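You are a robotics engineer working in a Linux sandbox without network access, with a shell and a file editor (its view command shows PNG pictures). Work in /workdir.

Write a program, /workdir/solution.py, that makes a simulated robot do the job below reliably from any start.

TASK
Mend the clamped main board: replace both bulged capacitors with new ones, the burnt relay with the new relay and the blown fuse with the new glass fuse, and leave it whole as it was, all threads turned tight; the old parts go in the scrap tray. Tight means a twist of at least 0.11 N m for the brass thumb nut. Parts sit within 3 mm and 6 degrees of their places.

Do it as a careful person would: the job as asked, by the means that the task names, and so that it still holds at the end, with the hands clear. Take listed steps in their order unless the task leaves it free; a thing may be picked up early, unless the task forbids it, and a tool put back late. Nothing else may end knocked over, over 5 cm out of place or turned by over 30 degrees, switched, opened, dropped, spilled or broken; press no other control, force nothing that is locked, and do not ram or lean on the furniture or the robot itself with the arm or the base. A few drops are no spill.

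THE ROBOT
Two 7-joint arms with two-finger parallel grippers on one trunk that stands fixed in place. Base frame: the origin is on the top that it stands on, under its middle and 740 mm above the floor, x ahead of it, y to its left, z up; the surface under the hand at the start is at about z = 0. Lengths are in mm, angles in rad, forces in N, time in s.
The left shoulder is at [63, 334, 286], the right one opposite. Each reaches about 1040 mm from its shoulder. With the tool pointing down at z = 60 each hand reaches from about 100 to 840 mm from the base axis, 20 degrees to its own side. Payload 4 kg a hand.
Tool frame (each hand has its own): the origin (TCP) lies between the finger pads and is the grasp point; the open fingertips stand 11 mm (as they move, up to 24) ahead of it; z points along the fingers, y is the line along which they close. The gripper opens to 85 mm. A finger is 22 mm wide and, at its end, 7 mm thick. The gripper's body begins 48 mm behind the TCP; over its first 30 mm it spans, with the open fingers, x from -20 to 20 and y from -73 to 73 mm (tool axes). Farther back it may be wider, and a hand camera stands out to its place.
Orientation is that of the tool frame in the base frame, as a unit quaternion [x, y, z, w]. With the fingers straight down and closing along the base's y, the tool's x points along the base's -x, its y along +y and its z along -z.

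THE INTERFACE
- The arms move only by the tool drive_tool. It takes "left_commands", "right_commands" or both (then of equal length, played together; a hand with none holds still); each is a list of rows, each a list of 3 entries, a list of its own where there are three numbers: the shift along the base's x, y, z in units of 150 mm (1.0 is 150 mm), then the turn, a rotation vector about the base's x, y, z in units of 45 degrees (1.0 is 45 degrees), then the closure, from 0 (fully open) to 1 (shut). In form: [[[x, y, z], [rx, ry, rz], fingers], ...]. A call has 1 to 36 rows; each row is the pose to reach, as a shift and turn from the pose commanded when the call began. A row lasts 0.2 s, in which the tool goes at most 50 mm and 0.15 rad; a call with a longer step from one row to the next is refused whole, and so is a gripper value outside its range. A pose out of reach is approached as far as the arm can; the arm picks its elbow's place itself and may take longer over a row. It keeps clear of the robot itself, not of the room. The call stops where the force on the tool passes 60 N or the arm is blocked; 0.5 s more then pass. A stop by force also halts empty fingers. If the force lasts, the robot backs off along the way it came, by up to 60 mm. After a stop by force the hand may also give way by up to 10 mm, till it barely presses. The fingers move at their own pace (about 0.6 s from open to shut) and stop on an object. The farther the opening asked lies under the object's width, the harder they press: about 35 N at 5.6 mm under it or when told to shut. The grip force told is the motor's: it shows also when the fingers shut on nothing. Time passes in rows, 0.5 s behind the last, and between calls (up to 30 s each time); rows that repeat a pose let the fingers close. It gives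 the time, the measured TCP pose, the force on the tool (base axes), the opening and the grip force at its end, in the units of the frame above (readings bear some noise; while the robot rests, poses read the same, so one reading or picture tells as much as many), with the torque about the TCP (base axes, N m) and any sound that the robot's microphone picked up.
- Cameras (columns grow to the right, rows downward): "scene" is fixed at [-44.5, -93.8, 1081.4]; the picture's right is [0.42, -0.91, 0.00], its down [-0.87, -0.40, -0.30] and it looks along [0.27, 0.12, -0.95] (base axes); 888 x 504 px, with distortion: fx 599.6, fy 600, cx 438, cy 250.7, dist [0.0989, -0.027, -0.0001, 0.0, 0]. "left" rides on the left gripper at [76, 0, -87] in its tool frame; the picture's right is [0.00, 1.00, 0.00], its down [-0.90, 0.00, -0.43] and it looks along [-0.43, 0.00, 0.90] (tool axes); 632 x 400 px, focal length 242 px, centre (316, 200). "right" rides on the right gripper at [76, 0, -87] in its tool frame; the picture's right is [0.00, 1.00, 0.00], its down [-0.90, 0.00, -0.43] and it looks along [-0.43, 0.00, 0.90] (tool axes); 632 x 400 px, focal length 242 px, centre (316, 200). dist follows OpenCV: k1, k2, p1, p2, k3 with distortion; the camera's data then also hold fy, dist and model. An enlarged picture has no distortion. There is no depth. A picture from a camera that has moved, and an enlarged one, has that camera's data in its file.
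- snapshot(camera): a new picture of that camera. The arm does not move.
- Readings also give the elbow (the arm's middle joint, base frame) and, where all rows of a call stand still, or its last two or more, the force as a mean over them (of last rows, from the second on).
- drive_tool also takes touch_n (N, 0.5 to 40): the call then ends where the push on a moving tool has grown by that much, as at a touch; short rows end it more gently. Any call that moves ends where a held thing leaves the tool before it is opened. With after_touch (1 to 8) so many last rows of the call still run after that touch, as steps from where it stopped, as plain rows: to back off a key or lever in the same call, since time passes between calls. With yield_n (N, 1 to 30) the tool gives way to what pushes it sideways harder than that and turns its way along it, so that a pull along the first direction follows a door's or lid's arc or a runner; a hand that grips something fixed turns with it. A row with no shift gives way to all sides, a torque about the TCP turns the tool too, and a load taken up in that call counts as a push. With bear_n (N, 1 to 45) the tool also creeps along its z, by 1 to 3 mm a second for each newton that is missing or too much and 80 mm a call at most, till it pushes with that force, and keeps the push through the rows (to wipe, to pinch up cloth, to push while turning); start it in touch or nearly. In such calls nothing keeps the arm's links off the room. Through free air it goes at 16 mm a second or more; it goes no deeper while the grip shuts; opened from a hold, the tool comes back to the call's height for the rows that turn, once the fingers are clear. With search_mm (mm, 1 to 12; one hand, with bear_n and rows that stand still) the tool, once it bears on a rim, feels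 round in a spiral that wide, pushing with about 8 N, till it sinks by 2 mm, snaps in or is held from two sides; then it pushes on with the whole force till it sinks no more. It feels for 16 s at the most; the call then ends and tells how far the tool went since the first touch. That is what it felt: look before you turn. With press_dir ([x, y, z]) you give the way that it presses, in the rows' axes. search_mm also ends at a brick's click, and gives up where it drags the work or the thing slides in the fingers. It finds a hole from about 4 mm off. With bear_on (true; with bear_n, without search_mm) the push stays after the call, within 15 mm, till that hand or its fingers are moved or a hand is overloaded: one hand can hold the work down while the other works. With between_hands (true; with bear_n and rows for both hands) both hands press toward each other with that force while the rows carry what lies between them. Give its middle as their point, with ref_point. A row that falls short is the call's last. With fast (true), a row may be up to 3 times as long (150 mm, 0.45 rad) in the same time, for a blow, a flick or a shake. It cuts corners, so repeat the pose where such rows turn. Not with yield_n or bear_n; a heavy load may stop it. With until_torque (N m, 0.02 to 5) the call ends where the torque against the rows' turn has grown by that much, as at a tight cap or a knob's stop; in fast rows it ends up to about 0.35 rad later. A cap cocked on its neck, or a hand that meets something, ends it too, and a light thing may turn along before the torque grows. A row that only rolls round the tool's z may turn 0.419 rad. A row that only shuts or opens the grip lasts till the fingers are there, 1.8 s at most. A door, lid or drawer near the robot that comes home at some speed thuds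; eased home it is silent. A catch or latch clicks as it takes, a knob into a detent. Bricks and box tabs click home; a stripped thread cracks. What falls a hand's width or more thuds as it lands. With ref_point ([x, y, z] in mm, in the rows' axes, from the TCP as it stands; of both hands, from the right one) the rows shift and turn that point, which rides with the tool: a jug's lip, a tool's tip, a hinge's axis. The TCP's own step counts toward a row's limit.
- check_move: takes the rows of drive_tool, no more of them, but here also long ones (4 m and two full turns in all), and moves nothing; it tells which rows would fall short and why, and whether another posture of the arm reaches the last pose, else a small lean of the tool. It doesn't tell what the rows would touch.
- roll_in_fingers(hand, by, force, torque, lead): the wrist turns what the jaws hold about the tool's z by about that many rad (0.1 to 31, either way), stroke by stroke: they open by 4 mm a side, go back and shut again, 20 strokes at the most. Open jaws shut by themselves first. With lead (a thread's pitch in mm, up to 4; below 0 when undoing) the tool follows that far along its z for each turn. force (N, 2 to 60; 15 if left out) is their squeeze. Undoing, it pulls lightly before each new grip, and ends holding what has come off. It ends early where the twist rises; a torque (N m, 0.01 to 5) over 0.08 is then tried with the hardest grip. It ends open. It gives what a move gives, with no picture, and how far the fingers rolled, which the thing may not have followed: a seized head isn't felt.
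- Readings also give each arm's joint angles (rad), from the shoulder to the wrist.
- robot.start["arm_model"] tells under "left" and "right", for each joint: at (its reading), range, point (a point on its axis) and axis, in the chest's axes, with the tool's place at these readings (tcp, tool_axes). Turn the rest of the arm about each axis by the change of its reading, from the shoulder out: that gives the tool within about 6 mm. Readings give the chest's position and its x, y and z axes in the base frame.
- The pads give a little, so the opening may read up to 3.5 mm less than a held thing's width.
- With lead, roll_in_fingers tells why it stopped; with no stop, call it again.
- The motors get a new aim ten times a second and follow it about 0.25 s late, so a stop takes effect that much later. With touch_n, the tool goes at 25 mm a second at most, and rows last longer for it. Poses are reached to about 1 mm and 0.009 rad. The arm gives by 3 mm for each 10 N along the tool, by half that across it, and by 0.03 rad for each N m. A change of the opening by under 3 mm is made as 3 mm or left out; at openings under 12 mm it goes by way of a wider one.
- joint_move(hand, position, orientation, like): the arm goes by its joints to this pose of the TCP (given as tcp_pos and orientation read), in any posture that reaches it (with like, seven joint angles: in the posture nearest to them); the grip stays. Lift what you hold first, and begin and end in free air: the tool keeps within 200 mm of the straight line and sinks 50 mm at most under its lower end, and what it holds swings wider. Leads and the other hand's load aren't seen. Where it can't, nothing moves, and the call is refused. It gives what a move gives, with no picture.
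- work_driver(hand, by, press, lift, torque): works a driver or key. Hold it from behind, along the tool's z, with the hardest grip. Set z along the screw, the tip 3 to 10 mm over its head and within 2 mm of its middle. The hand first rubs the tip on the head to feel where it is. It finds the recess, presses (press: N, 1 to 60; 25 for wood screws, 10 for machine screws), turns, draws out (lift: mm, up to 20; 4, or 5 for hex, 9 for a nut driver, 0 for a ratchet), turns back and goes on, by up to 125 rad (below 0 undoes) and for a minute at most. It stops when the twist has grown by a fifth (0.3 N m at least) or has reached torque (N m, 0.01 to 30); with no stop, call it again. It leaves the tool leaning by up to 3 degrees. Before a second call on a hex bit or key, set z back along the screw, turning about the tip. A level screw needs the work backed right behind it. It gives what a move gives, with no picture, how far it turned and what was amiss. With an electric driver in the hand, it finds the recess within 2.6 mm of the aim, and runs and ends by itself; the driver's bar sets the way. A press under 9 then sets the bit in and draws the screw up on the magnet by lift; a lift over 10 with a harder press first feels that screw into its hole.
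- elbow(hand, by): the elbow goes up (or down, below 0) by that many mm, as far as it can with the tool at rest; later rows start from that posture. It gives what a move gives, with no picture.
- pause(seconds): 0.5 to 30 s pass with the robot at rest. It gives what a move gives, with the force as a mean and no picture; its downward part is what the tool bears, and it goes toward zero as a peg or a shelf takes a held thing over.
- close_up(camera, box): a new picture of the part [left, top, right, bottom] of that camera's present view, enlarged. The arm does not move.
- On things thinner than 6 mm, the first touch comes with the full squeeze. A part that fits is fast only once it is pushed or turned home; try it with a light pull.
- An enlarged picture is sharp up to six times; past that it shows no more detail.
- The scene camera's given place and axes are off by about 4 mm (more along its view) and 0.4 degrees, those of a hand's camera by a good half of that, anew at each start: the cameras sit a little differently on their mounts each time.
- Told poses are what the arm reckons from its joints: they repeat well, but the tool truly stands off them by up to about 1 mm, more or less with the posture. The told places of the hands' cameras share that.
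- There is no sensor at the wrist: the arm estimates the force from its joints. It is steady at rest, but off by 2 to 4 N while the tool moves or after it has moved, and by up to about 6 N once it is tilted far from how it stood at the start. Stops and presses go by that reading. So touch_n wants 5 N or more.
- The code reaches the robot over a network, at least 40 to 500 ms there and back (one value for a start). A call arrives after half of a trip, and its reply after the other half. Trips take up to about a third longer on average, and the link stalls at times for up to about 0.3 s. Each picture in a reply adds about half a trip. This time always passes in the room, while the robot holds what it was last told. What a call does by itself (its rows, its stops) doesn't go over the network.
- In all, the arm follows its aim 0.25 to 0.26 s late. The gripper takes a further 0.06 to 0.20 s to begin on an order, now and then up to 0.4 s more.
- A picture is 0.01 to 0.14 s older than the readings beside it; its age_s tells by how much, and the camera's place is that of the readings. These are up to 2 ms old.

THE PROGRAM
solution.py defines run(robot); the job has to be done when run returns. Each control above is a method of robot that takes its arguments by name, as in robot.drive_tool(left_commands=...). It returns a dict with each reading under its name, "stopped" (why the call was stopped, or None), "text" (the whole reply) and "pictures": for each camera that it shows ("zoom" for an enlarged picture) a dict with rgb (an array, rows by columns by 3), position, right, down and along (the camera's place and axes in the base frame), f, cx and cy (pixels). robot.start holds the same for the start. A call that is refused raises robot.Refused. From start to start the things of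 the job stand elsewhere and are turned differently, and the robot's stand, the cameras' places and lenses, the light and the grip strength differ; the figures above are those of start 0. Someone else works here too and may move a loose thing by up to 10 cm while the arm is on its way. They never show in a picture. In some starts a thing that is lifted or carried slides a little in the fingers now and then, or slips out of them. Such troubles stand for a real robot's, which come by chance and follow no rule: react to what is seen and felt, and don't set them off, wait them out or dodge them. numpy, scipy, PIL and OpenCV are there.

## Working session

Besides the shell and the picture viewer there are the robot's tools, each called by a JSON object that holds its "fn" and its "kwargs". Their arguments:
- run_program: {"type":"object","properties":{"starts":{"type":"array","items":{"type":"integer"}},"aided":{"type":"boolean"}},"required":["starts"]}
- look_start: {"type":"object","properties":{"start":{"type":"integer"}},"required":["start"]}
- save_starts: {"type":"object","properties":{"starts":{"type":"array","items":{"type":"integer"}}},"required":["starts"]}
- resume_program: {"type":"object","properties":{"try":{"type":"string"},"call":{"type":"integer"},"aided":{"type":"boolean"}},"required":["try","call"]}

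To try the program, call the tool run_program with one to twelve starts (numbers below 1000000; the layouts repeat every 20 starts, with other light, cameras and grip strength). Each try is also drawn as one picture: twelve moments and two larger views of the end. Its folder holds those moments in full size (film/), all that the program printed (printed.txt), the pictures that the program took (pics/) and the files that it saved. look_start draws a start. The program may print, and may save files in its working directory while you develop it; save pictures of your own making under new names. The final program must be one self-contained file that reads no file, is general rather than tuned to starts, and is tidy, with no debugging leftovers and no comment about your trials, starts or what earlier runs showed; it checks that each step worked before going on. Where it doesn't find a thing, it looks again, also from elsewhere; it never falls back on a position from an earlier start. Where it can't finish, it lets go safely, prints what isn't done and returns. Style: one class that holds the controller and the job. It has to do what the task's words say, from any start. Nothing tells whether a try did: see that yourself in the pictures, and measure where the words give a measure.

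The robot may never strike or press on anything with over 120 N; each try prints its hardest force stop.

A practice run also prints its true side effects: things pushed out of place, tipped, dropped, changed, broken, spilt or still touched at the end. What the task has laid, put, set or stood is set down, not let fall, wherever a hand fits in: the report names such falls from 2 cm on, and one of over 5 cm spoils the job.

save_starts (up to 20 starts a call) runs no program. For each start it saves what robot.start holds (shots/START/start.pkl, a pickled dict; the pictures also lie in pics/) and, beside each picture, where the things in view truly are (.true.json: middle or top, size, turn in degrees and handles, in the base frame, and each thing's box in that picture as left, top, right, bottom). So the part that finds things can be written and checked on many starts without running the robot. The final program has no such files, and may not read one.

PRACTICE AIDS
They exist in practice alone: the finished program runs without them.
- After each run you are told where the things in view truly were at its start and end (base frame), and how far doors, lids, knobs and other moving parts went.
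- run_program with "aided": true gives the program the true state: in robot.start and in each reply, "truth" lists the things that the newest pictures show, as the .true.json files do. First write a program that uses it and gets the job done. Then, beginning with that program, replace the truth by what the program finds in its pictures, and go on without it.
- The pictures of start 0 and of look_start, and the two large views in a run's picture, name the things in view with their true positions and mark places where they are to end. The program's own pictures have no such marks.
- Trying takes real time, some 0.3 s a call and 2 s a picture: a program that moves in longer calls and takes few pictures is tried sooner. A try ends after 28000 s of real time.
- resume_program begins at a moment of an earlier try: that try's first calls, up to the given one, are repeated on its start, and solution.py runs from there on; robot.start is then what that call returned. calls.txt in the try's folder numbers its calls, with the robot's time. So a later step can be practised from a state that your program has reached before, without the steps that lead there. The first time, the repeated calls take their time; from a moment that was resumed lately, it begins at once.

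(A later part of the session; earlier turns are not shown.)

{"fn": "run_program", "kwargs": {"starts": [460,461,462,463,464,465,466,467,468,469,470,471]}}

```text
start 460: the program ran to its end; ended at 1311 s after 545 calls; force stops 0; side effects: none; picture: runs/025_start460/film.png
truly, at the start (base frame, mm): shield cover middle [240.0, 30.0, 60.0], turned -90.0 degrees; filter capacitor middle [309.0, -311.0, 11.0], turned 36.0 degrees; filter capacitor middle [134.0, -269.0, 11.0], turned 42.0 degrees; relay middle [196.0, -131.0, 7.0], turned 106.0 degrees; glass fuse middle [194.0, -230.0, 31.0], turned -90.0 degrees; brass thumb nut middle [240.0, 119.0, 90.0], turned -90.0 degrees; brass thumb nut middle [240.0, -59.0, 90.0], turned -90.0 degrees; blown fuse middle [191.0, 30.0, 46.0], turned -90.0 degrees; scrap top [370.0, 280.0, 4.0], turned -90.0 degrees; main board leaflet middle [516.0, -33.0, 133.0], turned -98.0 degrees; scrap tray middle [370.0, 280.0, 14.0], turned -90.0 degrees; lock ring middle [430.0, 465.0, 6.0], turned -90.0 degrees; six-pole ring middle [285.0, 470.0, 21.0], turned -90.0 degrees; magnet sleeve middle [430.0, 540.0, 15.0], turned -90.0 degrees; button board middle [361.0, 580.0, 28.0], turned -90.0 degrees; purity ring middle [285.0, 540.0, 21.0], turned -90.0 degrees
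truly, at the end (base frame, mm): shield cover middle [240.0, 30.0, 59.0], turned -90.0 degrees; filter capacitor middle [240.0, 12.0, 52.0], turned -90.0 degrees; filter capacitor middle [240.0, 48.0, 52.0], turned -90.0 degrees; filter capacitor middle [240.0, 84.0, 52.0], turned -90.0 degrees; relay middle [240.0, -24.0, 45.0], turned -90.0 degrees; glass fuse middle [191.0, 30.0, 46.0], turned 90.0 degrees; brass thumb nut middle [240.0, 119.0, 90.0], turned -90.0 degrees; brass thumb nut middle [240.0, -59.0, 90.0], turned 58.0 degrees; bulged capacitor middle [398.0, 285.0, 15.0], turned -79.0 degrees; burnt relay middle [360.0, 301.0, 11.0], turned 13.0 degrees; blown fuse middle [411.0, 249.0, 7.0], turned -44.0 degrees; scrap top [370.0, 280.0, 4.0], turned -90.0 degrees; magnet sleeve middle [430.0, 540.0, 15.0], turned -90.0 degrees; lock ring middle [430.0, 465.0, 6.0], turned -90.0 degrees; television leaflet middle [579.0, 630.0, 133.0], turned -90.0 degrees; scrap tray middle [370.0, 280.0, 14.0], turned -90.0 degrees
The board is mended.
calls 544 t 1310.9 real 1802

start 461: the program ran to its end; ended at 1485 s after 531 calls; force stops 0; side effects: none; picture: runs/025_start461/film.png
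truly, at the start (base frame, mm): shield cover middle [290.0, 130.0, 60.0], turned -90.0 degrees; filter capacitor middle [469.0, -77.0, 11.0], turned 155.0 degrees; filter capacitor middle [158.0, -30.0, 11.0], turned 28.0 degrees; relay middle [377.0, -66.0, 7.0], turned -126.0 degrees; glass fuse middle [244.0, -130.0, 31.0], turned -90.0 degrees; brass thumb nut middle [290.0, 219.0, 90.0], turned -90.0 degrees; brass thumb nut middle [290.0, 41.0, 90.0], turned -90.0 degrees; blown fuse middle [241.0, 130.0, 46.0], turned -90.0 degrees; scrap top [420.0, 380.0, 4.0], turned -90.0 degrees; main board leaflet middle [620.0, 28.0, 133.0], turned -88.0 degrees; scrap tray middle [420.0, 380.0, 14.0], turned -90.0 degrees; six-pole ring middle [335.0, 570.0, 21.0], turned -90.0 degrees; four-pole ring middle [255.0, 570.0, 21.0], turned -90.0 degrees; lock ring middle [480.0, 565.0, 6.0], turned -90.0 degrees; purity ring middle [335.0, 640.0, 21.0], turned -90.0 degrees; six-pole ring middle [255.0, 640.0, 21.0], turned -90.0 degrees
truly, at the end (base frame, mm): shield cover middle [290.0, 129.0, 59.0], turned -90.0 degrees; filter capacitor middle [290.0, 184.0, 52.0], turned -90.0 degrees; filter capacitor middle [290.0, 148.0, 52.0], turned -90.0 degrees; filter capacitor middle [290.0, 112.0, 52.0], turned -90.0 degrees; relay middle [290.0, 76.0, 45.0], turned -90.0 degrees; glass fuse middle [241.0, 130.0, 46.0], turned 90.0 degrees; brass thumb nut middle [290.0, 219.0, 90.0], turned -134.0 degrees; brass thumb nut middle [290.0, 41.0, 90.0], turned -135.0 degrees; bulged capacitor middle [410.0, 385.0, 15.0], turned -135.0 degrees; bulged capacitor middle [471.0, 375.0, 23.0], turned -55.0 degrees; burnt relay middle [390.0, 344.0, 11.0], turned 107.0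 degrees; blown fuse middle [440.0, 404.0, 7.0], turned 136.0 degrees; scrap top [420.0, 380.0, 4.0], turned -90.0 degrees; six-pole ring middle [335.0, 570.0, 21.0], turned -90.0 degrees; scrap tray middle [420.0, 380.0, 14.0], turned -90.0 degrees; four-pole ring middle [255.0, 570.0, 21.0], turned -90.0 degrees
put_cover_on put_cover_on 1 the cover slipped out of the right hand.
The board is mended.
calls 531 t 1485.0 real 2057

start 462: the program ran to its end; ended at 1444 s after 568 calls; force stops 0; side effects: none; picture: runs/025_start462/film.png
truly, at the start (base frame, mm): shield cover middle [190.0, 80.0, 60.0], turned -90.0 degrees; filter capacitor middle [318.0, -220.0, 11.0], turned -88.0 degrees; filter capacitor middle [88.0, -160.0, 11.0], turned 125.0 degrees; relay middle [100.0, -61.0, 7.0], turned -79.0 degrees; glass fuse middle [144.0, -180.0, 31.0], turned -90.0 degrees; brass thumb nut middle [190.0, 169.0, 90.0], turned -90.0 degrees; brass thumb nut middle [190.0, -9.0, 90.0], turned -90.0 degrees; blown fuse middle [141.0, 80.0, 46.0], turned -90.0 degrees; scrap top [320.0, 330.0, 4.0], turned -90.0 degrees; main board leaflet middle [497.0, 15.0, 133.0], turned -82.0 degrees; lock ring middle [380.0, 515.0, 6.0], turned -90.0 degrees; scrap tray middle [320.0, 330.0, 14.0], turned -90.0 degrees; television leaflet middle [528.0, 680.0, 133.0], turned -90.0 degrees; magnet sleeve middle [380.0, 590.0, 15.0], turned -90.0 degrees; six-pole ring middle [235.0, 520.0, 21.0], turned -90.0 degrees; button board middle [311.0, 630.0, 28.0], turned -90.0 degrees
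truly, at the end (base frame, mm): shield cover middle [190.0, 81.0, 59.0], turned -90.0 degrees; filter capacitor middle [190.0, 134.0, 52.0], turned -90.0 degrees; filter capacitor middle [190.0, 98.0, 52.0], turned -90.0 degrees; relay middle [190.0, 26.0, 45.0], turned -90.0 degrees; glass fuse middle [141.0, 80.0, 46.0], turned 90.0 degrees; brass thumb nut middle [190.0, 169.0, 90.0], turned 90.0 degrees; brass thumb nut middle [190.0, -9.0, 90.0], turned -4.0 degrees; bulged capacitor middle [310.0, 335.0, 15.0], turned -6.0 degrees; bulged capacitor middle [366.0, 312.0, 15.0], turned 137.0 degrees; burnt relay middle [362.0, 357.0, 20.0], turned -45.0 degrees; blown fuse middle [280.0, 305.0, 7.0], turned 45.0 degrees; scrap top [320.0, 330.0, 4.0], turned -90.0 degrees; lock ring middle [380.0, 515.0, 6.0], turned -90.0 degrees; magnet sleeve middle [380.0, 590.0, 15.0], turned -90.0 degrees; television leaflet middle [528.0, 680.0, 133.0], turned -90.0 degrees; button board middle [311.0, 630.0, 28.0], turned -90.0 degrees
fit first new ca 1 the first new capacitor is no longer where it was.
scrap second bulge 1 the second bulged capacitor slipped out of the left
The board is mended.
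calls 566 t 1443.8 real 2023

start 463: the program ran to its end; ended at 1426 s after 522 calls; force stops 0; side effects: none; picture: runs/025_start463/film.png
truly, at the start (base frame, mm): shield cover middle [240.0, 80.0, 60.0], turned -90.0 degrees; relay middle [292.0, -261.0, 7.0], turned -105.0 degrees; brass thumb nut middle [240.0, 169.0, 90.0], turned -90.0 degrees; brass thumb nut middle [240.0, -9.0, 90.0], turned -90.0 degrees; bulged capacitor middle [240.0, 134.0, 52.0], turned -90.0 degrees; blown fuse middle [191.0, 80.0, 46.0], turned -90.0 degrees; scrap top [370.0, 330.0, 4.0], turned -90.0 degrees; main board leaflet middle [537.0, -10.0, 133.0], turned -91.0 degrees; lock ring middle [430.0, 515.0, 6.0], turned -90.0 degrees; scrap tray middle [370.0, 330.0, 14.0], turned -90.0 degrees; magnet sleeve middle [430.0, 590.0, 15.0], turned -90.0 degrees; television leaflet middle [579.0, 680.0, 133.0], turned -90.0 degrees; six-pole ring middle [285.0, 520.0, 21.0], turned -90.0 degrees; button board middle [361.0, 630.0, 28.0], turned -90.0 degrees; purity ring middle [285.0, 590.0, 21.0], turned -90.0 degrees
truly, at the end (base frame, mm): shield cover middle [240.0, 81.0, 59.0], turned -90.0 degrees; filter capacitor middle [240.0, 62.0, 52.0], turned -90.0 degrees; filter capacitor middle [240.0, 134.0, 52.0], turned -90.0 degrees; relay middle [240.0, 26.0, 45.0], turned -90.0 degrees; glass fuse middle [191.0, 79.0, 46.0], turned 90.0 degrees; brass thumb nut middle [240.0, 169.0, 90.0], turned -126.0 degrees; brass thumb nut middle [240.0, -9.0, 90.0], turned 21.0 degrees; bulged capacitor middle [350.0, 330.0, 15.0], turned 171.0 degrees; bulged capacitor middle [389.0, 305.0, 15.0], turned 180.0 degrees; burnt relay middle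 [414.0, 357.0, 20.0], turned -45.0 degrees; blown fuse middle [327.0, 355.0, 7.0], turned -45.0 degrees; scrap top [370.0, 330.0, 4.0], turned -90.0 degrees; six-pole ring middle [285.0, 520.0, 21.0], turned -90.0 degrees; lock ring middle [430.0, 515.0, 6.0], turned -90.0 degrees; button board middle [361.0, 630.0, 28.0], turned -90.0 degrees; purity ring middle [285.0, 590.0, 21.0], turned -90.0 degrees
The board is mended.
calls 520 t 1425.6 real 1976

start 464: the program ran to its end; ended at 1688 s after 577 calls; force stops 0; side effects: none; picture: runs/025_start464/film.png
truly, at the start (base frame, mm): shield cover middle [240.0, 30.0, 60.0], turned -90.0 degrees; filter capacitor middle [153.0, -261.0, 11.0], turned -93.0 degrees; filter capacitor middle [206.0, -302.0, 11.0], turned -117.0 degrees; relay middle [446.0, -269.0, 7.0], turned -130.0 degrees; glass fuse middle [194.0, -230.0, 31.0], turned -90.0 degrees; brass thumb nut middle [240.0, 119.0, 90.0], turned -90.0 degrees; brass thumb nut middle [240.0, -59.0, 90.0], turned -90.0 degrees; blown fuse middle [191.0, 30.0, 46.0], turned -90.0 degrees; scrap top [370.0, 280.0, 4.0], turned -90.0 degrees; scrap tray middle [370.0, 280.0, 14.0], turned -90.0 degrees; main board leaflet middle [526.0, -18.0, 133.0], turned -95.0 degrees; lock ring middle [430.0, 465.0, 6.0], turned -90.0 degrees; six-pole ring middle [285.0, 470.0, 21.0], turned -90.0 degrees
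truly, at the end (base frame, mm): shield cover middle [241.0, 31.0, 59.0], turned -90.0 degrees; filter capacitor middle [240.0, 84.0, 52.0], turned -90.0 degrees; filter capacitor middle [240.0, 48.0, 52.0], turned -90.0 degrees; glass fuse middle [191.0, 30.0, 46.0], turned 90.0 degrees; brass thumb nut middle [240.0, 119.0, 90.0], turned -171.0 degrees; brass thumb nut middle [240.0, -59.0, 90.0], turned -54.0 degrees; bulged capacitor middle [354.0, 281.0, 15.0], turned 89.0 degrees; bulged capacitor middle [417.0, 277.0, 22.0], turned 11.0 degrees; burnt relay middle [391.0, 253.0, 20.0], turned -90.0 degrees; scrap top [370.0, 280.0, 4.0], turned -90.0 degrees; button board middle [361.0, 580.0, 28.0], turned -90.0 degrees; six-pole ring middle [285.0, 470.0, 21.0], turned -90.0 degrees; purity ring middle [285.0, 540.0, 21.0], turned -90.0 degrees; magnet sleeve middle [430.0, 540.0, 15.0], turned -90.0 degrees; lock ring middle [430.0, 465.0, 6.0], turned -90.0 degrees; television leaflet middle [578.0, 630.0, 133.0], turned -90.0 degrees
fit second new c 1 the right hand closed to 0.0 mm on the second new c
fit new relay 1 the new relay slipped out of the right hand.
The board is mended.
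calls 575 t 1687.9 real 2335

start 465: the program ran to its end; ended at 1476 s after 561 calls; force stops 0; side effects: none; picture: runs/025_start465/film.png
truly, at the start (base frame, mm): shield cover middle [290.0, 30.0, 60.0], turned -90.0 degrees; filter capacitor middle [363.0, -184.0, 11.0], turned -17.0 degrees; filter capacitor middle [470.0, -280.0, 11.0], turned -177.0 degrees; relay middle [157.0, 39.0, 7.0], turned 165.0 degrees; glass fuse middle [244.0, -230.0, 31.0], turned -90.0 degrees; brass thumb nut middle [290.0, 119.0, 90.0], turned -90.0 degrees; brass thumb nut middle [290.0, -59.0, 90.0], turned -90.0 degrees; blown fuse middle [241.0, 30.0, 46.0], turned -90.0 degrees; scrap top [420.0, 280.0, 4.0], turned -90.0 degrees; main board leaflet middle [571.0, -23.0, 133.0], turned -89.0 degrees; scrap tray middle [420.0, 280.0, 14.0], turned -90.0 degrees; lock ring middle [480.0, 465.0, 6.0], turned -90.0 degrees; six-pole ring middle [335.0, 470.0, 21.0], turned -90.0 degrees; magnet sleeve middle [480.0, 540.0, 15.0], turned -90.0 degrees; purity ring middle [335.0, 540.0, 21.0], turned -90.0 degrees; button board middle [411.0, 580.0, 28.0], turned -90.0 degrees
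truly, at the end (base frame, mm): shield cover middle [290.0, 31.0, 59.0], turned -90.0 degrees; relay middle [290.0, -24.0, 45.0], turned -90.0 degrees; glass fuse middle [241.0, 30.0, 46.0], turned 90.0 degrees; brass thumb nut middle [290.0, 119.0, 90.0], turned -164.0 degrees; brass thumb nut middle [290.0, -59.0, 90.0], turned -84.0 degrees; bulged capacitor middle [408.0, 252.0, 15.0], turned -2.0 degrees; bulged capacitor middle [386.0, 310.0, 15.0], turned -89.0 degrees; burnt relay middle [464.0, 305.0, 20.0], turned -45.0 degrees; blown fuse middle [464.0, 251.0, 7.0], turned -135.0 degrees; scrap top [420.0, 280.0, 4.0], turned -90.0 degrees; six-pole ring middle [335.0, 470.0, 21.0], turned -90.0 degrees; purity ring middle [335.0, 540.0, 21.0], turned -90.0 degrees; button board middle [411.0, 580.0, 28.0], turned -90.0 degrees; four-pole ring middle [255.0, 470.0, 21.0], turned -90.0 degrees; four-pole ring middle [335.0, 610.0, 21.0], turned -90.0 degrees; six-pole ring middle [255.0, 540.0, 21.0], turned -90.0 degrees
The board is mended.
calls 560 t 1476.0 real 2025

start 466: the program ran to its end; ended at 1533 s after 529 calls; force stops 0; side effects: none; picture: runs/025_start466/film.png
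truly, at the start (base frame, mm): shield cover middle [290.0, 80.0, 60.0], turned -90.0 degrees; filter capacitor middle [486.0, -91.0, 11.0], turned -89.0 degrees; filter capacitor middle [292.0, -101.0, 11.0], turned 111.0 degrees; relay middle [345.0, -103.0, 7.0], turned -6.0 degrees; glass fuse middle [244.0, -180.0, 31.0], turned -90.0 degrees; brass thumb nut middle [290.0, 169.0, 90.0], turned -90.0 degrees; brass thumb nut middle [290.0, -9.0, 90.0], turned -90.0 degrees; blown fuse middle [241.0, 80.0, 46.0], turned -90.0 degrees; scrap top [420.0, 330.0, 4.0], turned -90.0 degrees; scrap tray middle [420.0, 330.0, 14.0], turned -90.0 degrees; lock ring middle [480.0, 515.0, 6.0], turned -90.0 degrees; six-pole ring middle [335.0, 520.0, 21.0], turned -90.0 degrees; magnet sleeve middle [480.0, 590.0, 15.0], turned -90.0 degrees; main board leaflet middle [621.0, 4.0, 133.0], turned -90.0 degrees; button board middle [411.0, 630.0, 28.0], turned -90.0 degrees; purity ring middle [335.0, 590.0, 21.0], turned -90.0 degrees
truly, at the end (base frame, mm): shield cover middle [290.0, 81.0, 59.0], turned -90.0 degrees; filter capacitor middle [290.0, 62.0, 52.0], turned -90.0 degrees; filter capacitor middle [290.0, 98.0, 52.0], turned -90.0 degrees; filter capacitor middle [290.0, 134.0, 52.0], turned -90.0 degrees; relay middle [290.0, 26.0, 45.0], turned -90.0 degrees; glass fuse middle [241.0, 81.0, 46.0], turned 90.0 degrees; brass thumb nut middle [290.0, 169.0, 90.0], turned 166.0 degrees; brass thumb nut middle [290.0, -9.0, 90.0], turned -88.0 degrees; bulged capacitor middle [401.0, 300.0, 15.0], turned -3.0 degrees; bulged capacitor middle [426.0, 348.0, 15.0], turned 43.0 degrees; burnt relay middle [464.0, 303.0, 20.0], turned 0.0 degrees; blown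 fuse middle [381.0, 357.0, 7.0], turned -89.0 degrees; scrap top [420.0, 330.0, 4.0], turned -90.0 degrees; six-pole ring middle [335.0, 520.0, 21.0], turned -90.0 degrees; purity ring middle [335.0, 590.0, 21.0], turned -90.0 degrees; four-pole ring middle [255.0, 520.0, 21.0], turned -90.0 degrees
The board is mended.
calls 528 t 1532.7 real 2114

start 467: the program ran to its end; ended at 1384 s after 531 calls; force stops 0; side effects: none; picture: runs/025_start467/film.png
truly, at the start (base frame, mm): shield cover middle [290.0, 180.0, 60.0], turned -90.0 degrees; filter capacitor middle [196.0, -154.0, 11.0], turned -27.0 degrees; relay middle [202.0, 115.0, 7.0], turned 118.0 degrees; glass fuse middle [244.0, -80.0, 31.0], turned -90.0 degrees; brass thumb nut middle [290.0, 269.0, 90.0], turned -90.0 degrees; brass thumb nut middle [290.0, 91.0, 90.0], turned -90.0 degrees; bulged capacitor middle [290.0, 234.0, 52.0], turned -90.0 degrees; blown fuse middle [241.0, 180.0, 46.0], turned -90.0 degrees; scrap top [420.0, 430.0, 4.0], turned -90.0 degrees; main board leaflet middle [584.0, 40.0, 133.0], turned -84.0 degrees; scrap tray middle [420.0, 430.0, 14.0], turned -90.0 degrees; lock ring middle [480.0, 615.0, 6.0], turned -90.0 degrees; six-pole ring middle [335.0, 620.0, 21.0], turned -90.0 degrees; magnet sleeve middle [480.0, 690.0, 15.0], turned -90.0 degrees; button board middle [411.0, 730.0, 28.0], turned -90.0 degrees; purity ring middle [335.0, 690.0, 21.0], turned -90.0 degrees
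truly, at the end (base frame, mm): shield cover middle [290.0, 180.0, 59.0], turned -90.0 degrees; filter capacitor middle [290.0, 234.0, 52.0], turned -90.0 degrees; glass fuse middle [241.0, 180.0, 46.0], turned 90.0 degrees; brass thumb nut middle [290.0, 269.0, 90.0], turned -137.0 degrees; brass thumb nut middle [290.0, 91.0, 90.0], turned -50.0 degrees; bulged capacitor middle [397.0, 429.0, 15.0], turned -135.0 degrees; bulged capacitor middle [451.0, 460.0, 15.0], turned -130.0 degrees; burnt relay middle [441.0, 403.0, 20.0], turned -45.0 degrees; blown fuse middle [377.0, 404.0, 7.0], turned 90.0 degrees; scrap top [420.0, 430.0, 4.0], turned -90.0 degrees; scrap tray middle [420.0, 430.0, 14.0], turned -90.0 degrees; six-pole ring middle [335.0, 620.0, 21.0], turned -90.0 degrees; four-pole ring middle [255.0, 620.0, 21.0], turned -90.0 degrees; lock ring middle [480.0, 615.0, 6.0], turned -90.0 degrees; purity ring middle [335.0, 690.0, 21.0], turned -90.0 degrees; button board middle [411.0, 730.0, 28.0], turned -90.0 degrees
put_cover_on put_cover_on 1 the right hand could not get round the cover.
The board is mended.
calls 531 t 1384.2 real 1931

start 468: the program ran to its end; ended at 1552 s after 631 calls; force stops 0; side effects: none; picture: runs/025_start468/film.png
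truly, at the start (base frame, mm): shield cover middle [240.0, 30.0, 60.0], turned -90.0 degrees; filter capacitor middle [323.0, -180.0, 11.0], turned -144.0 degrees; filter capacitor middle [155.0, -75.0, 11.0], turned 76.0 degrees; relay middle [416.0, -70.0, 7.0], turned -116.0 degrees; glass fuse middle [194.0, -230.0, 31.0], turned -90.0 degrees; brass thumb nut middle [240.0, 119.0, 90.0], turned -90.0 degrees; brass thumb nut middle [240.0, -59.0, 90.0], turned -90.0 degrees; blown fuse middle [191.0, 30.0, 46.0], turned -90.0 degrees; scrap top [370.0, 280.0, 4.0], turned -90.0 degrees; main board leaflet middle [571.0, 22.0, 133.0], turned -91.0 degrees; scrap tray middle [370.0, 280.0, 14.0], turned -90.0 degrees; six-pole ring middle [285.0, 470.0, 21.0], turned -90.0 degrees; lock ring middle [430.0, 465.0, 6.0], turned -90.0 degrees; four-pole ring middle [205.0, 470.0, 21.0], turned -90.0 degrees
truly, at the end (base frame, mm): shield cover middle [240.0, 30.0, 59.0], turned -90.0 degrees; filter capacitor middle [240.0, 84.0, 52.0], turned -90.0 degrees; filter capacitor middle [240.0, 48.0, 52.0], turned -90.0 degrees; filter capacitor middle [240.0, 12.0, 52.0], turned -90.0 degrees; glass fuse middle [191.0, 30.0, 46.0], turned 90.0 degrees; brass thumb nut middle [240.0, 119.0, 90.0], turned -82.0 degrees; brass thumb nut middle [240.0, -59.0, 90.0], turned 20.0 degrees; bulged capacitor middle [352.0, 252.0, 15.0], turned -1.0 degrees; bulged capacitor middle [378.0, 310.0, 15.0], turned -92.0 degrees; burnt relay middle [412.0, 253.0, 20.0], turned -45.0 degrees; blown fuse middle [328.0, 310.0, 7.0], turned 0.0 degrees; scrap top [370.0, 280.0, 4.0], turned -90.0 degrees; button board middle [361.0, 580.0, 28.0], turned -90.0 degrees; six-pole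 ring middle [285.0, 470.0, 21.0], turned -90.0 degrees; purity ring middle [285.0, 540.0, 21.0], turned -90.0 degrees; magnet sleeve middle [430.0, 540.0, 15.0], turned -90.0 degrees
fit new relay 1 the new relay is no longer where it was.
The board is mended.
calls 630 t 1551.5 real 2244

start 469: the program ran to its end; ended at 1542 s after 572 calls; force stops 0; side effects: none; picture: runs/025_start469/film.png
truly, at the start (base frame, mm): shield cover middle [190.0, 30.0, 60.0], turned -90.0 degrees; filter capacitor middle [124.0, -136.0, 11.0], turned -28.0 degrees; filter capacitor middle [386.0, -262.0, 11.0], turned 127.0 degrees; glass fuse middle [144.0, -230.0, 31.0], turned -90.0 degrees; brass thumb nut middle [190.0, 119.0, 90.0], turned -90.0 degrees; brass thumb nut middle [190.0, -59.0, 90.0], turned -90.0 degrees; blown fuse middle [141.0, 30.0, 46.0], turned -90.0 degrees; scrap top [320.0, 280.0, 4.0], turned -90.0 degrees; television leaflet middle [528.0, 630.0, 133.0], turned -90.0 degrees; lock ring middle [380.0, 465.0, 6.0], turned -90.0 degrees; main board leaflet middle [519.0, -30.0, 133.0], turned -90.0 degrees; magnet sleeve middle [380.0, 540.0, 15.0], turned -90.0 degrees; button board middle [311.0, 580.0, 28.0], turned -90.0 degrees; yoke clamp middle [380.0, 611.0, 5.0], turned -90.0 degrees; six-pole ring middle [235.0, 470.0, 21.0], turned -90.0 degrees; scrap tray middle [320.0, 280.0, 14.0], turned -90.0 degrees
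truly, at the end (base frame, mm): shield cover middle [190.0, 30.0, 59.0], turned -90.0 degrees; filter capacitor middle [190.0, 84.0, 52.0], turned -90.0 degrees; filter capacitor middle [190.0, 48.0, 52.0], turned -90.0 degrees; filter capacitor middle [191.0, 12.0, 52.0], turned -90.0 degrees; relay middle [190.0, -24.0, 45.0], turned -90.0 degrees; glass fuse middle [141.0, 30.0, 46.0], turned 90.0 degrees; brass thumb nut middle [190.0, 119.0, 90.0], turned -91.0 degrees; brass thumb nut middle [190.0, -59.0, 90.0], turned 27.0 degrees; bulged capacitor middle [319.0, 259.0, 15.0], turned 180.0 degrees; bulged capacitor middle [370.0, 259.0, 23.0], turned -20.0 degrees; burnt relay middle [364.0, 307.0, 20.0], turned -44.0 degrees; blown fuse middle [280.0, 307.0, 7.0], turned 0.0 degrees; scrap top [320.0, 280.0, 4.0], turned -90.0 degrees; television leaflet middle [528.0, 630.0, 133.0], turned -90.0 degrees; button board middle [311.0, 580.0, 28.0], turned -90.0 degrees; magnet sleeve middle [380.0, 540.0, 15.0], turned -90.0 degrees
The board is mended.
calls 571 t 1541.7 real 2189

start 470: the program ran to its end; ended at 1888 s after 798 calls; force stops 0; side effects: none; picture: runs/025_start470/film.png
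truly, at the start (base frame, mm): shield cover middle [240.0, 30.0, 60.0], turned -90.0 degrees; filter capacitor middle [312.0, -290.0, 11.0], turned -105.0 degrees; filter capacitor middle [123.0, -100.0, 11.0], turned 81.0 degrees; relay middle [409.0, -68.0, 7.0], turned 176.0 degrees; glass fuse middle [194.0, -230.0, 31.0], turned -90.0 degrees; brass thumb nut middle [240.0, 119.0, 90.0], turned -90.0 degrees; brass thumb nut middle [240.0, -59.0, 90.0], turned -90.0 degrees; blown fuse middle [191.0, 30.0, 46.0], turned -90.0 degrees; scrap top [370.0, 280.0, 4.0], turned -90.0 degrees; main board leaflet middle [558.0, -33.0, 133.0], turned -93.0 degrees; scrap tray middle [370.0, 280.0, 14.0], turned -90.0 degrees; lock ring middle [430.0, 465.0, 6.0], turned -90.0 degrees; six-pole ring middle [285.0, 470.0, 21.0], turned -90.0 degrees; magnet sleeve middle [430.0, 540.0, 15.0], turned -90.0 degrees; button board middle [361.0, 580.0, 28.0], turned -90.0 degrees; purity ring middle [285.0, 540.0, 21.0], turned -90.0 degrees
truly, at the end (base frame, mm): shield cover middle [240.0, 29.0, 59.0], turned -90.0 degrees; filter capacitor middle [240.0, 84.0, 52.0], turned -90.0 degrees; filter capacitor middle [240.0, 48.0, 52.0], turned -90.0 degrees; filter capacitor middle [240.0, 12.0, 52.0], turned -90.0 degrees; relay middle [240.0, -24.0, 45.0], turned -90.0 degrees; glass fuse middle [191.0, 30.0, 46.0], turned 90.0 degrees; brass thumb nut middle [240.0, 119.0, 90.0], turned -100.0 degrees; brass thumb nut middle [240.0, -59.0, 90.0], turned -61.0 degrees; bulged capacitor middle [330.0, 258.0, 15.0], turned 0.0 degrees; bulged capacitor middle [399.0, 270.0, 15.0], turned 82.0 degrees; burnt relay middle [374.0, 303.0, 11.0], turned 19.0 degrees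; blown fuse middle [327.0, 308.0, 7.0], turned 0.0 degrees; scrap top [370.0, 280.0, 4.0], turned -90.0 degrees; six-pole ring middle [285.0, 470.0, 21.0], turned -90.0 degrees; magnet sleeve middle [430.0, 540.0, 15.0], turned -90.0 degrees; lock ring middle [430.0, 465.0, 6.0], turned -90.0 degrees
fit second new c 1 the right hand closed to 0.0 mm on the second new c
fit new fuse 1 the new fuse does not go into its clips.
The board is mended.
calls 795 t 1888.3 real 2532

start 471: the program ran to its end; ended at 1473 s after 584 calls; force stops 0; side effects: none; picture: runs/025_start471/film.png
truly, at the start (base frame, mm): shield cover middle [240.0, 80.0, 60.0], turned -90.0 degrees; filter capacitor middle [136.0, -248.0, 11.0], turned -88.0 degrees; filter capacitor middle [190.0, -233.0, 11.0], turned 123.0 degrees; relay middle [103.0, 14.0, 7.0], turned 128.0 degrees; glass fuse middle [194.0, -180.0, 31.0], turned -90.0 degrees; brass thumb nut middle [240.0, 169.0, 90.0], turned -90.0 degrees; brass thumb nut middle [240.0, -9.0, 90.0], turned -90.0 degrees; blown fuse middle [191.0, 80.0, 46.0], turned -90.0 degrees; scrap top [370.0, 330.0, 4.0], turned -90.0 degrees; main board leaflet middle [498.0, -1.0, 133.0], turned -88.0 degrees; lock ring middle [430.0, 515.0, 6.0], turned -90.0 degrees; scrap tray middle [370.0, 330.0, 14.0], turned -90.0 degrees; magnet sleeve middle [430.0, 590.0, 15.0], turned -90.0 degrees; six-pole ring middle [285.0, 520.0, 21.0], turned -90.0 degrees; button board middle [361.0, 630.0, 28.0], turned -90.0 degrees; television leaflet middle [578.0, 680.0, 133.0], turned -90.0 degrees
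truly, at the end (base frame, mm): shield cover middle [241.0, 80.0, 59.0], turned -90.0 degrees; filter capacitor middle [240.0, 62.0, 52.0], turned -90.0 degrees; filter capacitor middle [240.0, 98.0, 52.0], turned -90.0 degrees; filter capacitor middle [240.0, 134.0, 52.0], turned -90.0 degrees; relay middle [240.0, 27.0, 45.0], turned -90.0 degrees; glass fuse middle [191.0, 80.0, 46.0], turned 90.0 degrees; brass thumb nut middle [240.0, 169.0, 90.0], turned 82.0 degrees; brass thumb nut middle [240.0, -9.0, 90.0], turned -96.0 degrees; bulged capacitor middle [326.0, 313.0, 15.0], turned -180.0 degrees; bulged capacitor middle [391.0, 303.0, 15.0], turned -1.0 degrees; burnt relay middle [373.0, 349.0, 11.0], turned 46.0 degrees; blown fuse middle [412.0, 355.0, 7.0], turned 1.0 degrees; scrap top [370.0, 330.0, 4.0], turned -90.0 degrees; six-pole ring middle [285.0, 520.0, 21.0], turned -90.0 degrees; lock ring middle [430.0, 515.0, 6.0], turned -90.0 degrees; button board middle [361.0, 630.0, 28.0], turned -90.0 degrees
The board is mended.
calls 583 t 1473.0 real 2137
```

```bash
cd /workdir && cp -r src src_old11 && ls && wc -l src/*.py && cat build.py && cat lg.py
```

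```text
base.py
build.py
c1.py
c10.py
c11.py
c12.py
c13.py
c14.py
c15.py
c16.py
c2.py
c3.py
c4.py
c5.py
c6.py
c7.py
c8.py
c9.py
d1.py
d2.py
d3.py
d4.py
d5.py
dbg.py
dev.py
dr.py
drop.py
e.py
e1.py
e2.py
e3.py
e4.py
e5.py
e6.py
e7.py
e8.py
ed.py
eng.py
fake.py
fk.sh
flag.py
fn.py
g1.py
g2.py
g3.py
g4.py
g5.py
g6.py
g7.py
h1.py
halt.py
i1.py
i2.py
i3.py
i4.py
i5.py
i6.py
i7.py
j1.py
j2.py
j3.py
j4.py
j5.py
j6.py
j7.py
job.py
kin.py
lay.py
layouts.py
lg.py
mont.py
o1.txt
o2.txt
ortho.py
pics
pr.py
runs
shots
solution.py
src
src_old10
src_old11
src_old4
src_old6
src_old7
src_old8
src_old9
st.py
start0
summ.py
summ2.py
t1.py
t2.py
t3.py
v
vw.py
   362 src/p0_head.py
   453 src/p1_motion.py
   425 src/p2_vision.py
   295 src/p2x_finding.py
   408 src/p3_handling.py
   399 src/p4_job.py
  2342 total
"""build.py [dev.py] [state.pkl] [stop=step] [other dev files]"""
import sys,glob,base64,zlib
t=''.join(open(f).read() for f in sorted(glob.glob('src/p*.py')))
open('job.py','w').write(t)
for f in sys.argv[1:]:
    if f.endswith('.pkl'): t+='\nSTATE=%r\n'%base64.b64encode(zlib.compress(open(f,'rb').read())).decode()
    elif f.startswith('stop='): t+='\nSTOP=%r\n'%f[5:].split(',')
    else: t+='\n'+open(f).read()
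open('solution.py','w').write(t)
"""lg.py run from to [all] : compact log"""
import sys,re,glob
f=glob.glob('runs/*'+sys.argv[1]+'*/log.txt')[-1] if not sys.argv[1].startswith('runs') else sys.argv[1]+'/log.txt'
a,b=int(sys.argv[2]),int(sys.argv[3]); pat=sys.argv[4] if len(sys.argv)>4 else None
for l in open(f):
    m=re.match(r'\[(\d+) t=(\d+) r=(\d+)\]',l)
    if m and a<=int(m[1])<=b and (pat=='all' or (re.search(pat,l) if pat else (l[m.end():m.end()+3]!='   ' and ' pic ' not in l or 'STOP' in l or 'heard' in l))):
        l=re.sub(r'\s+',' ',l[m.end():]).replace('[ ','[').replace(' ]',']').replace('capacitor','cap')
        l=re.sub(r'STOP stopped in row (\d+) \(\w+ hand\): (.{0,42}).*?(heard.*)?$',r'STOP r\1 \2 \3',l)
        print(m[1],'t'+m[2],l.strip()[:230])
```

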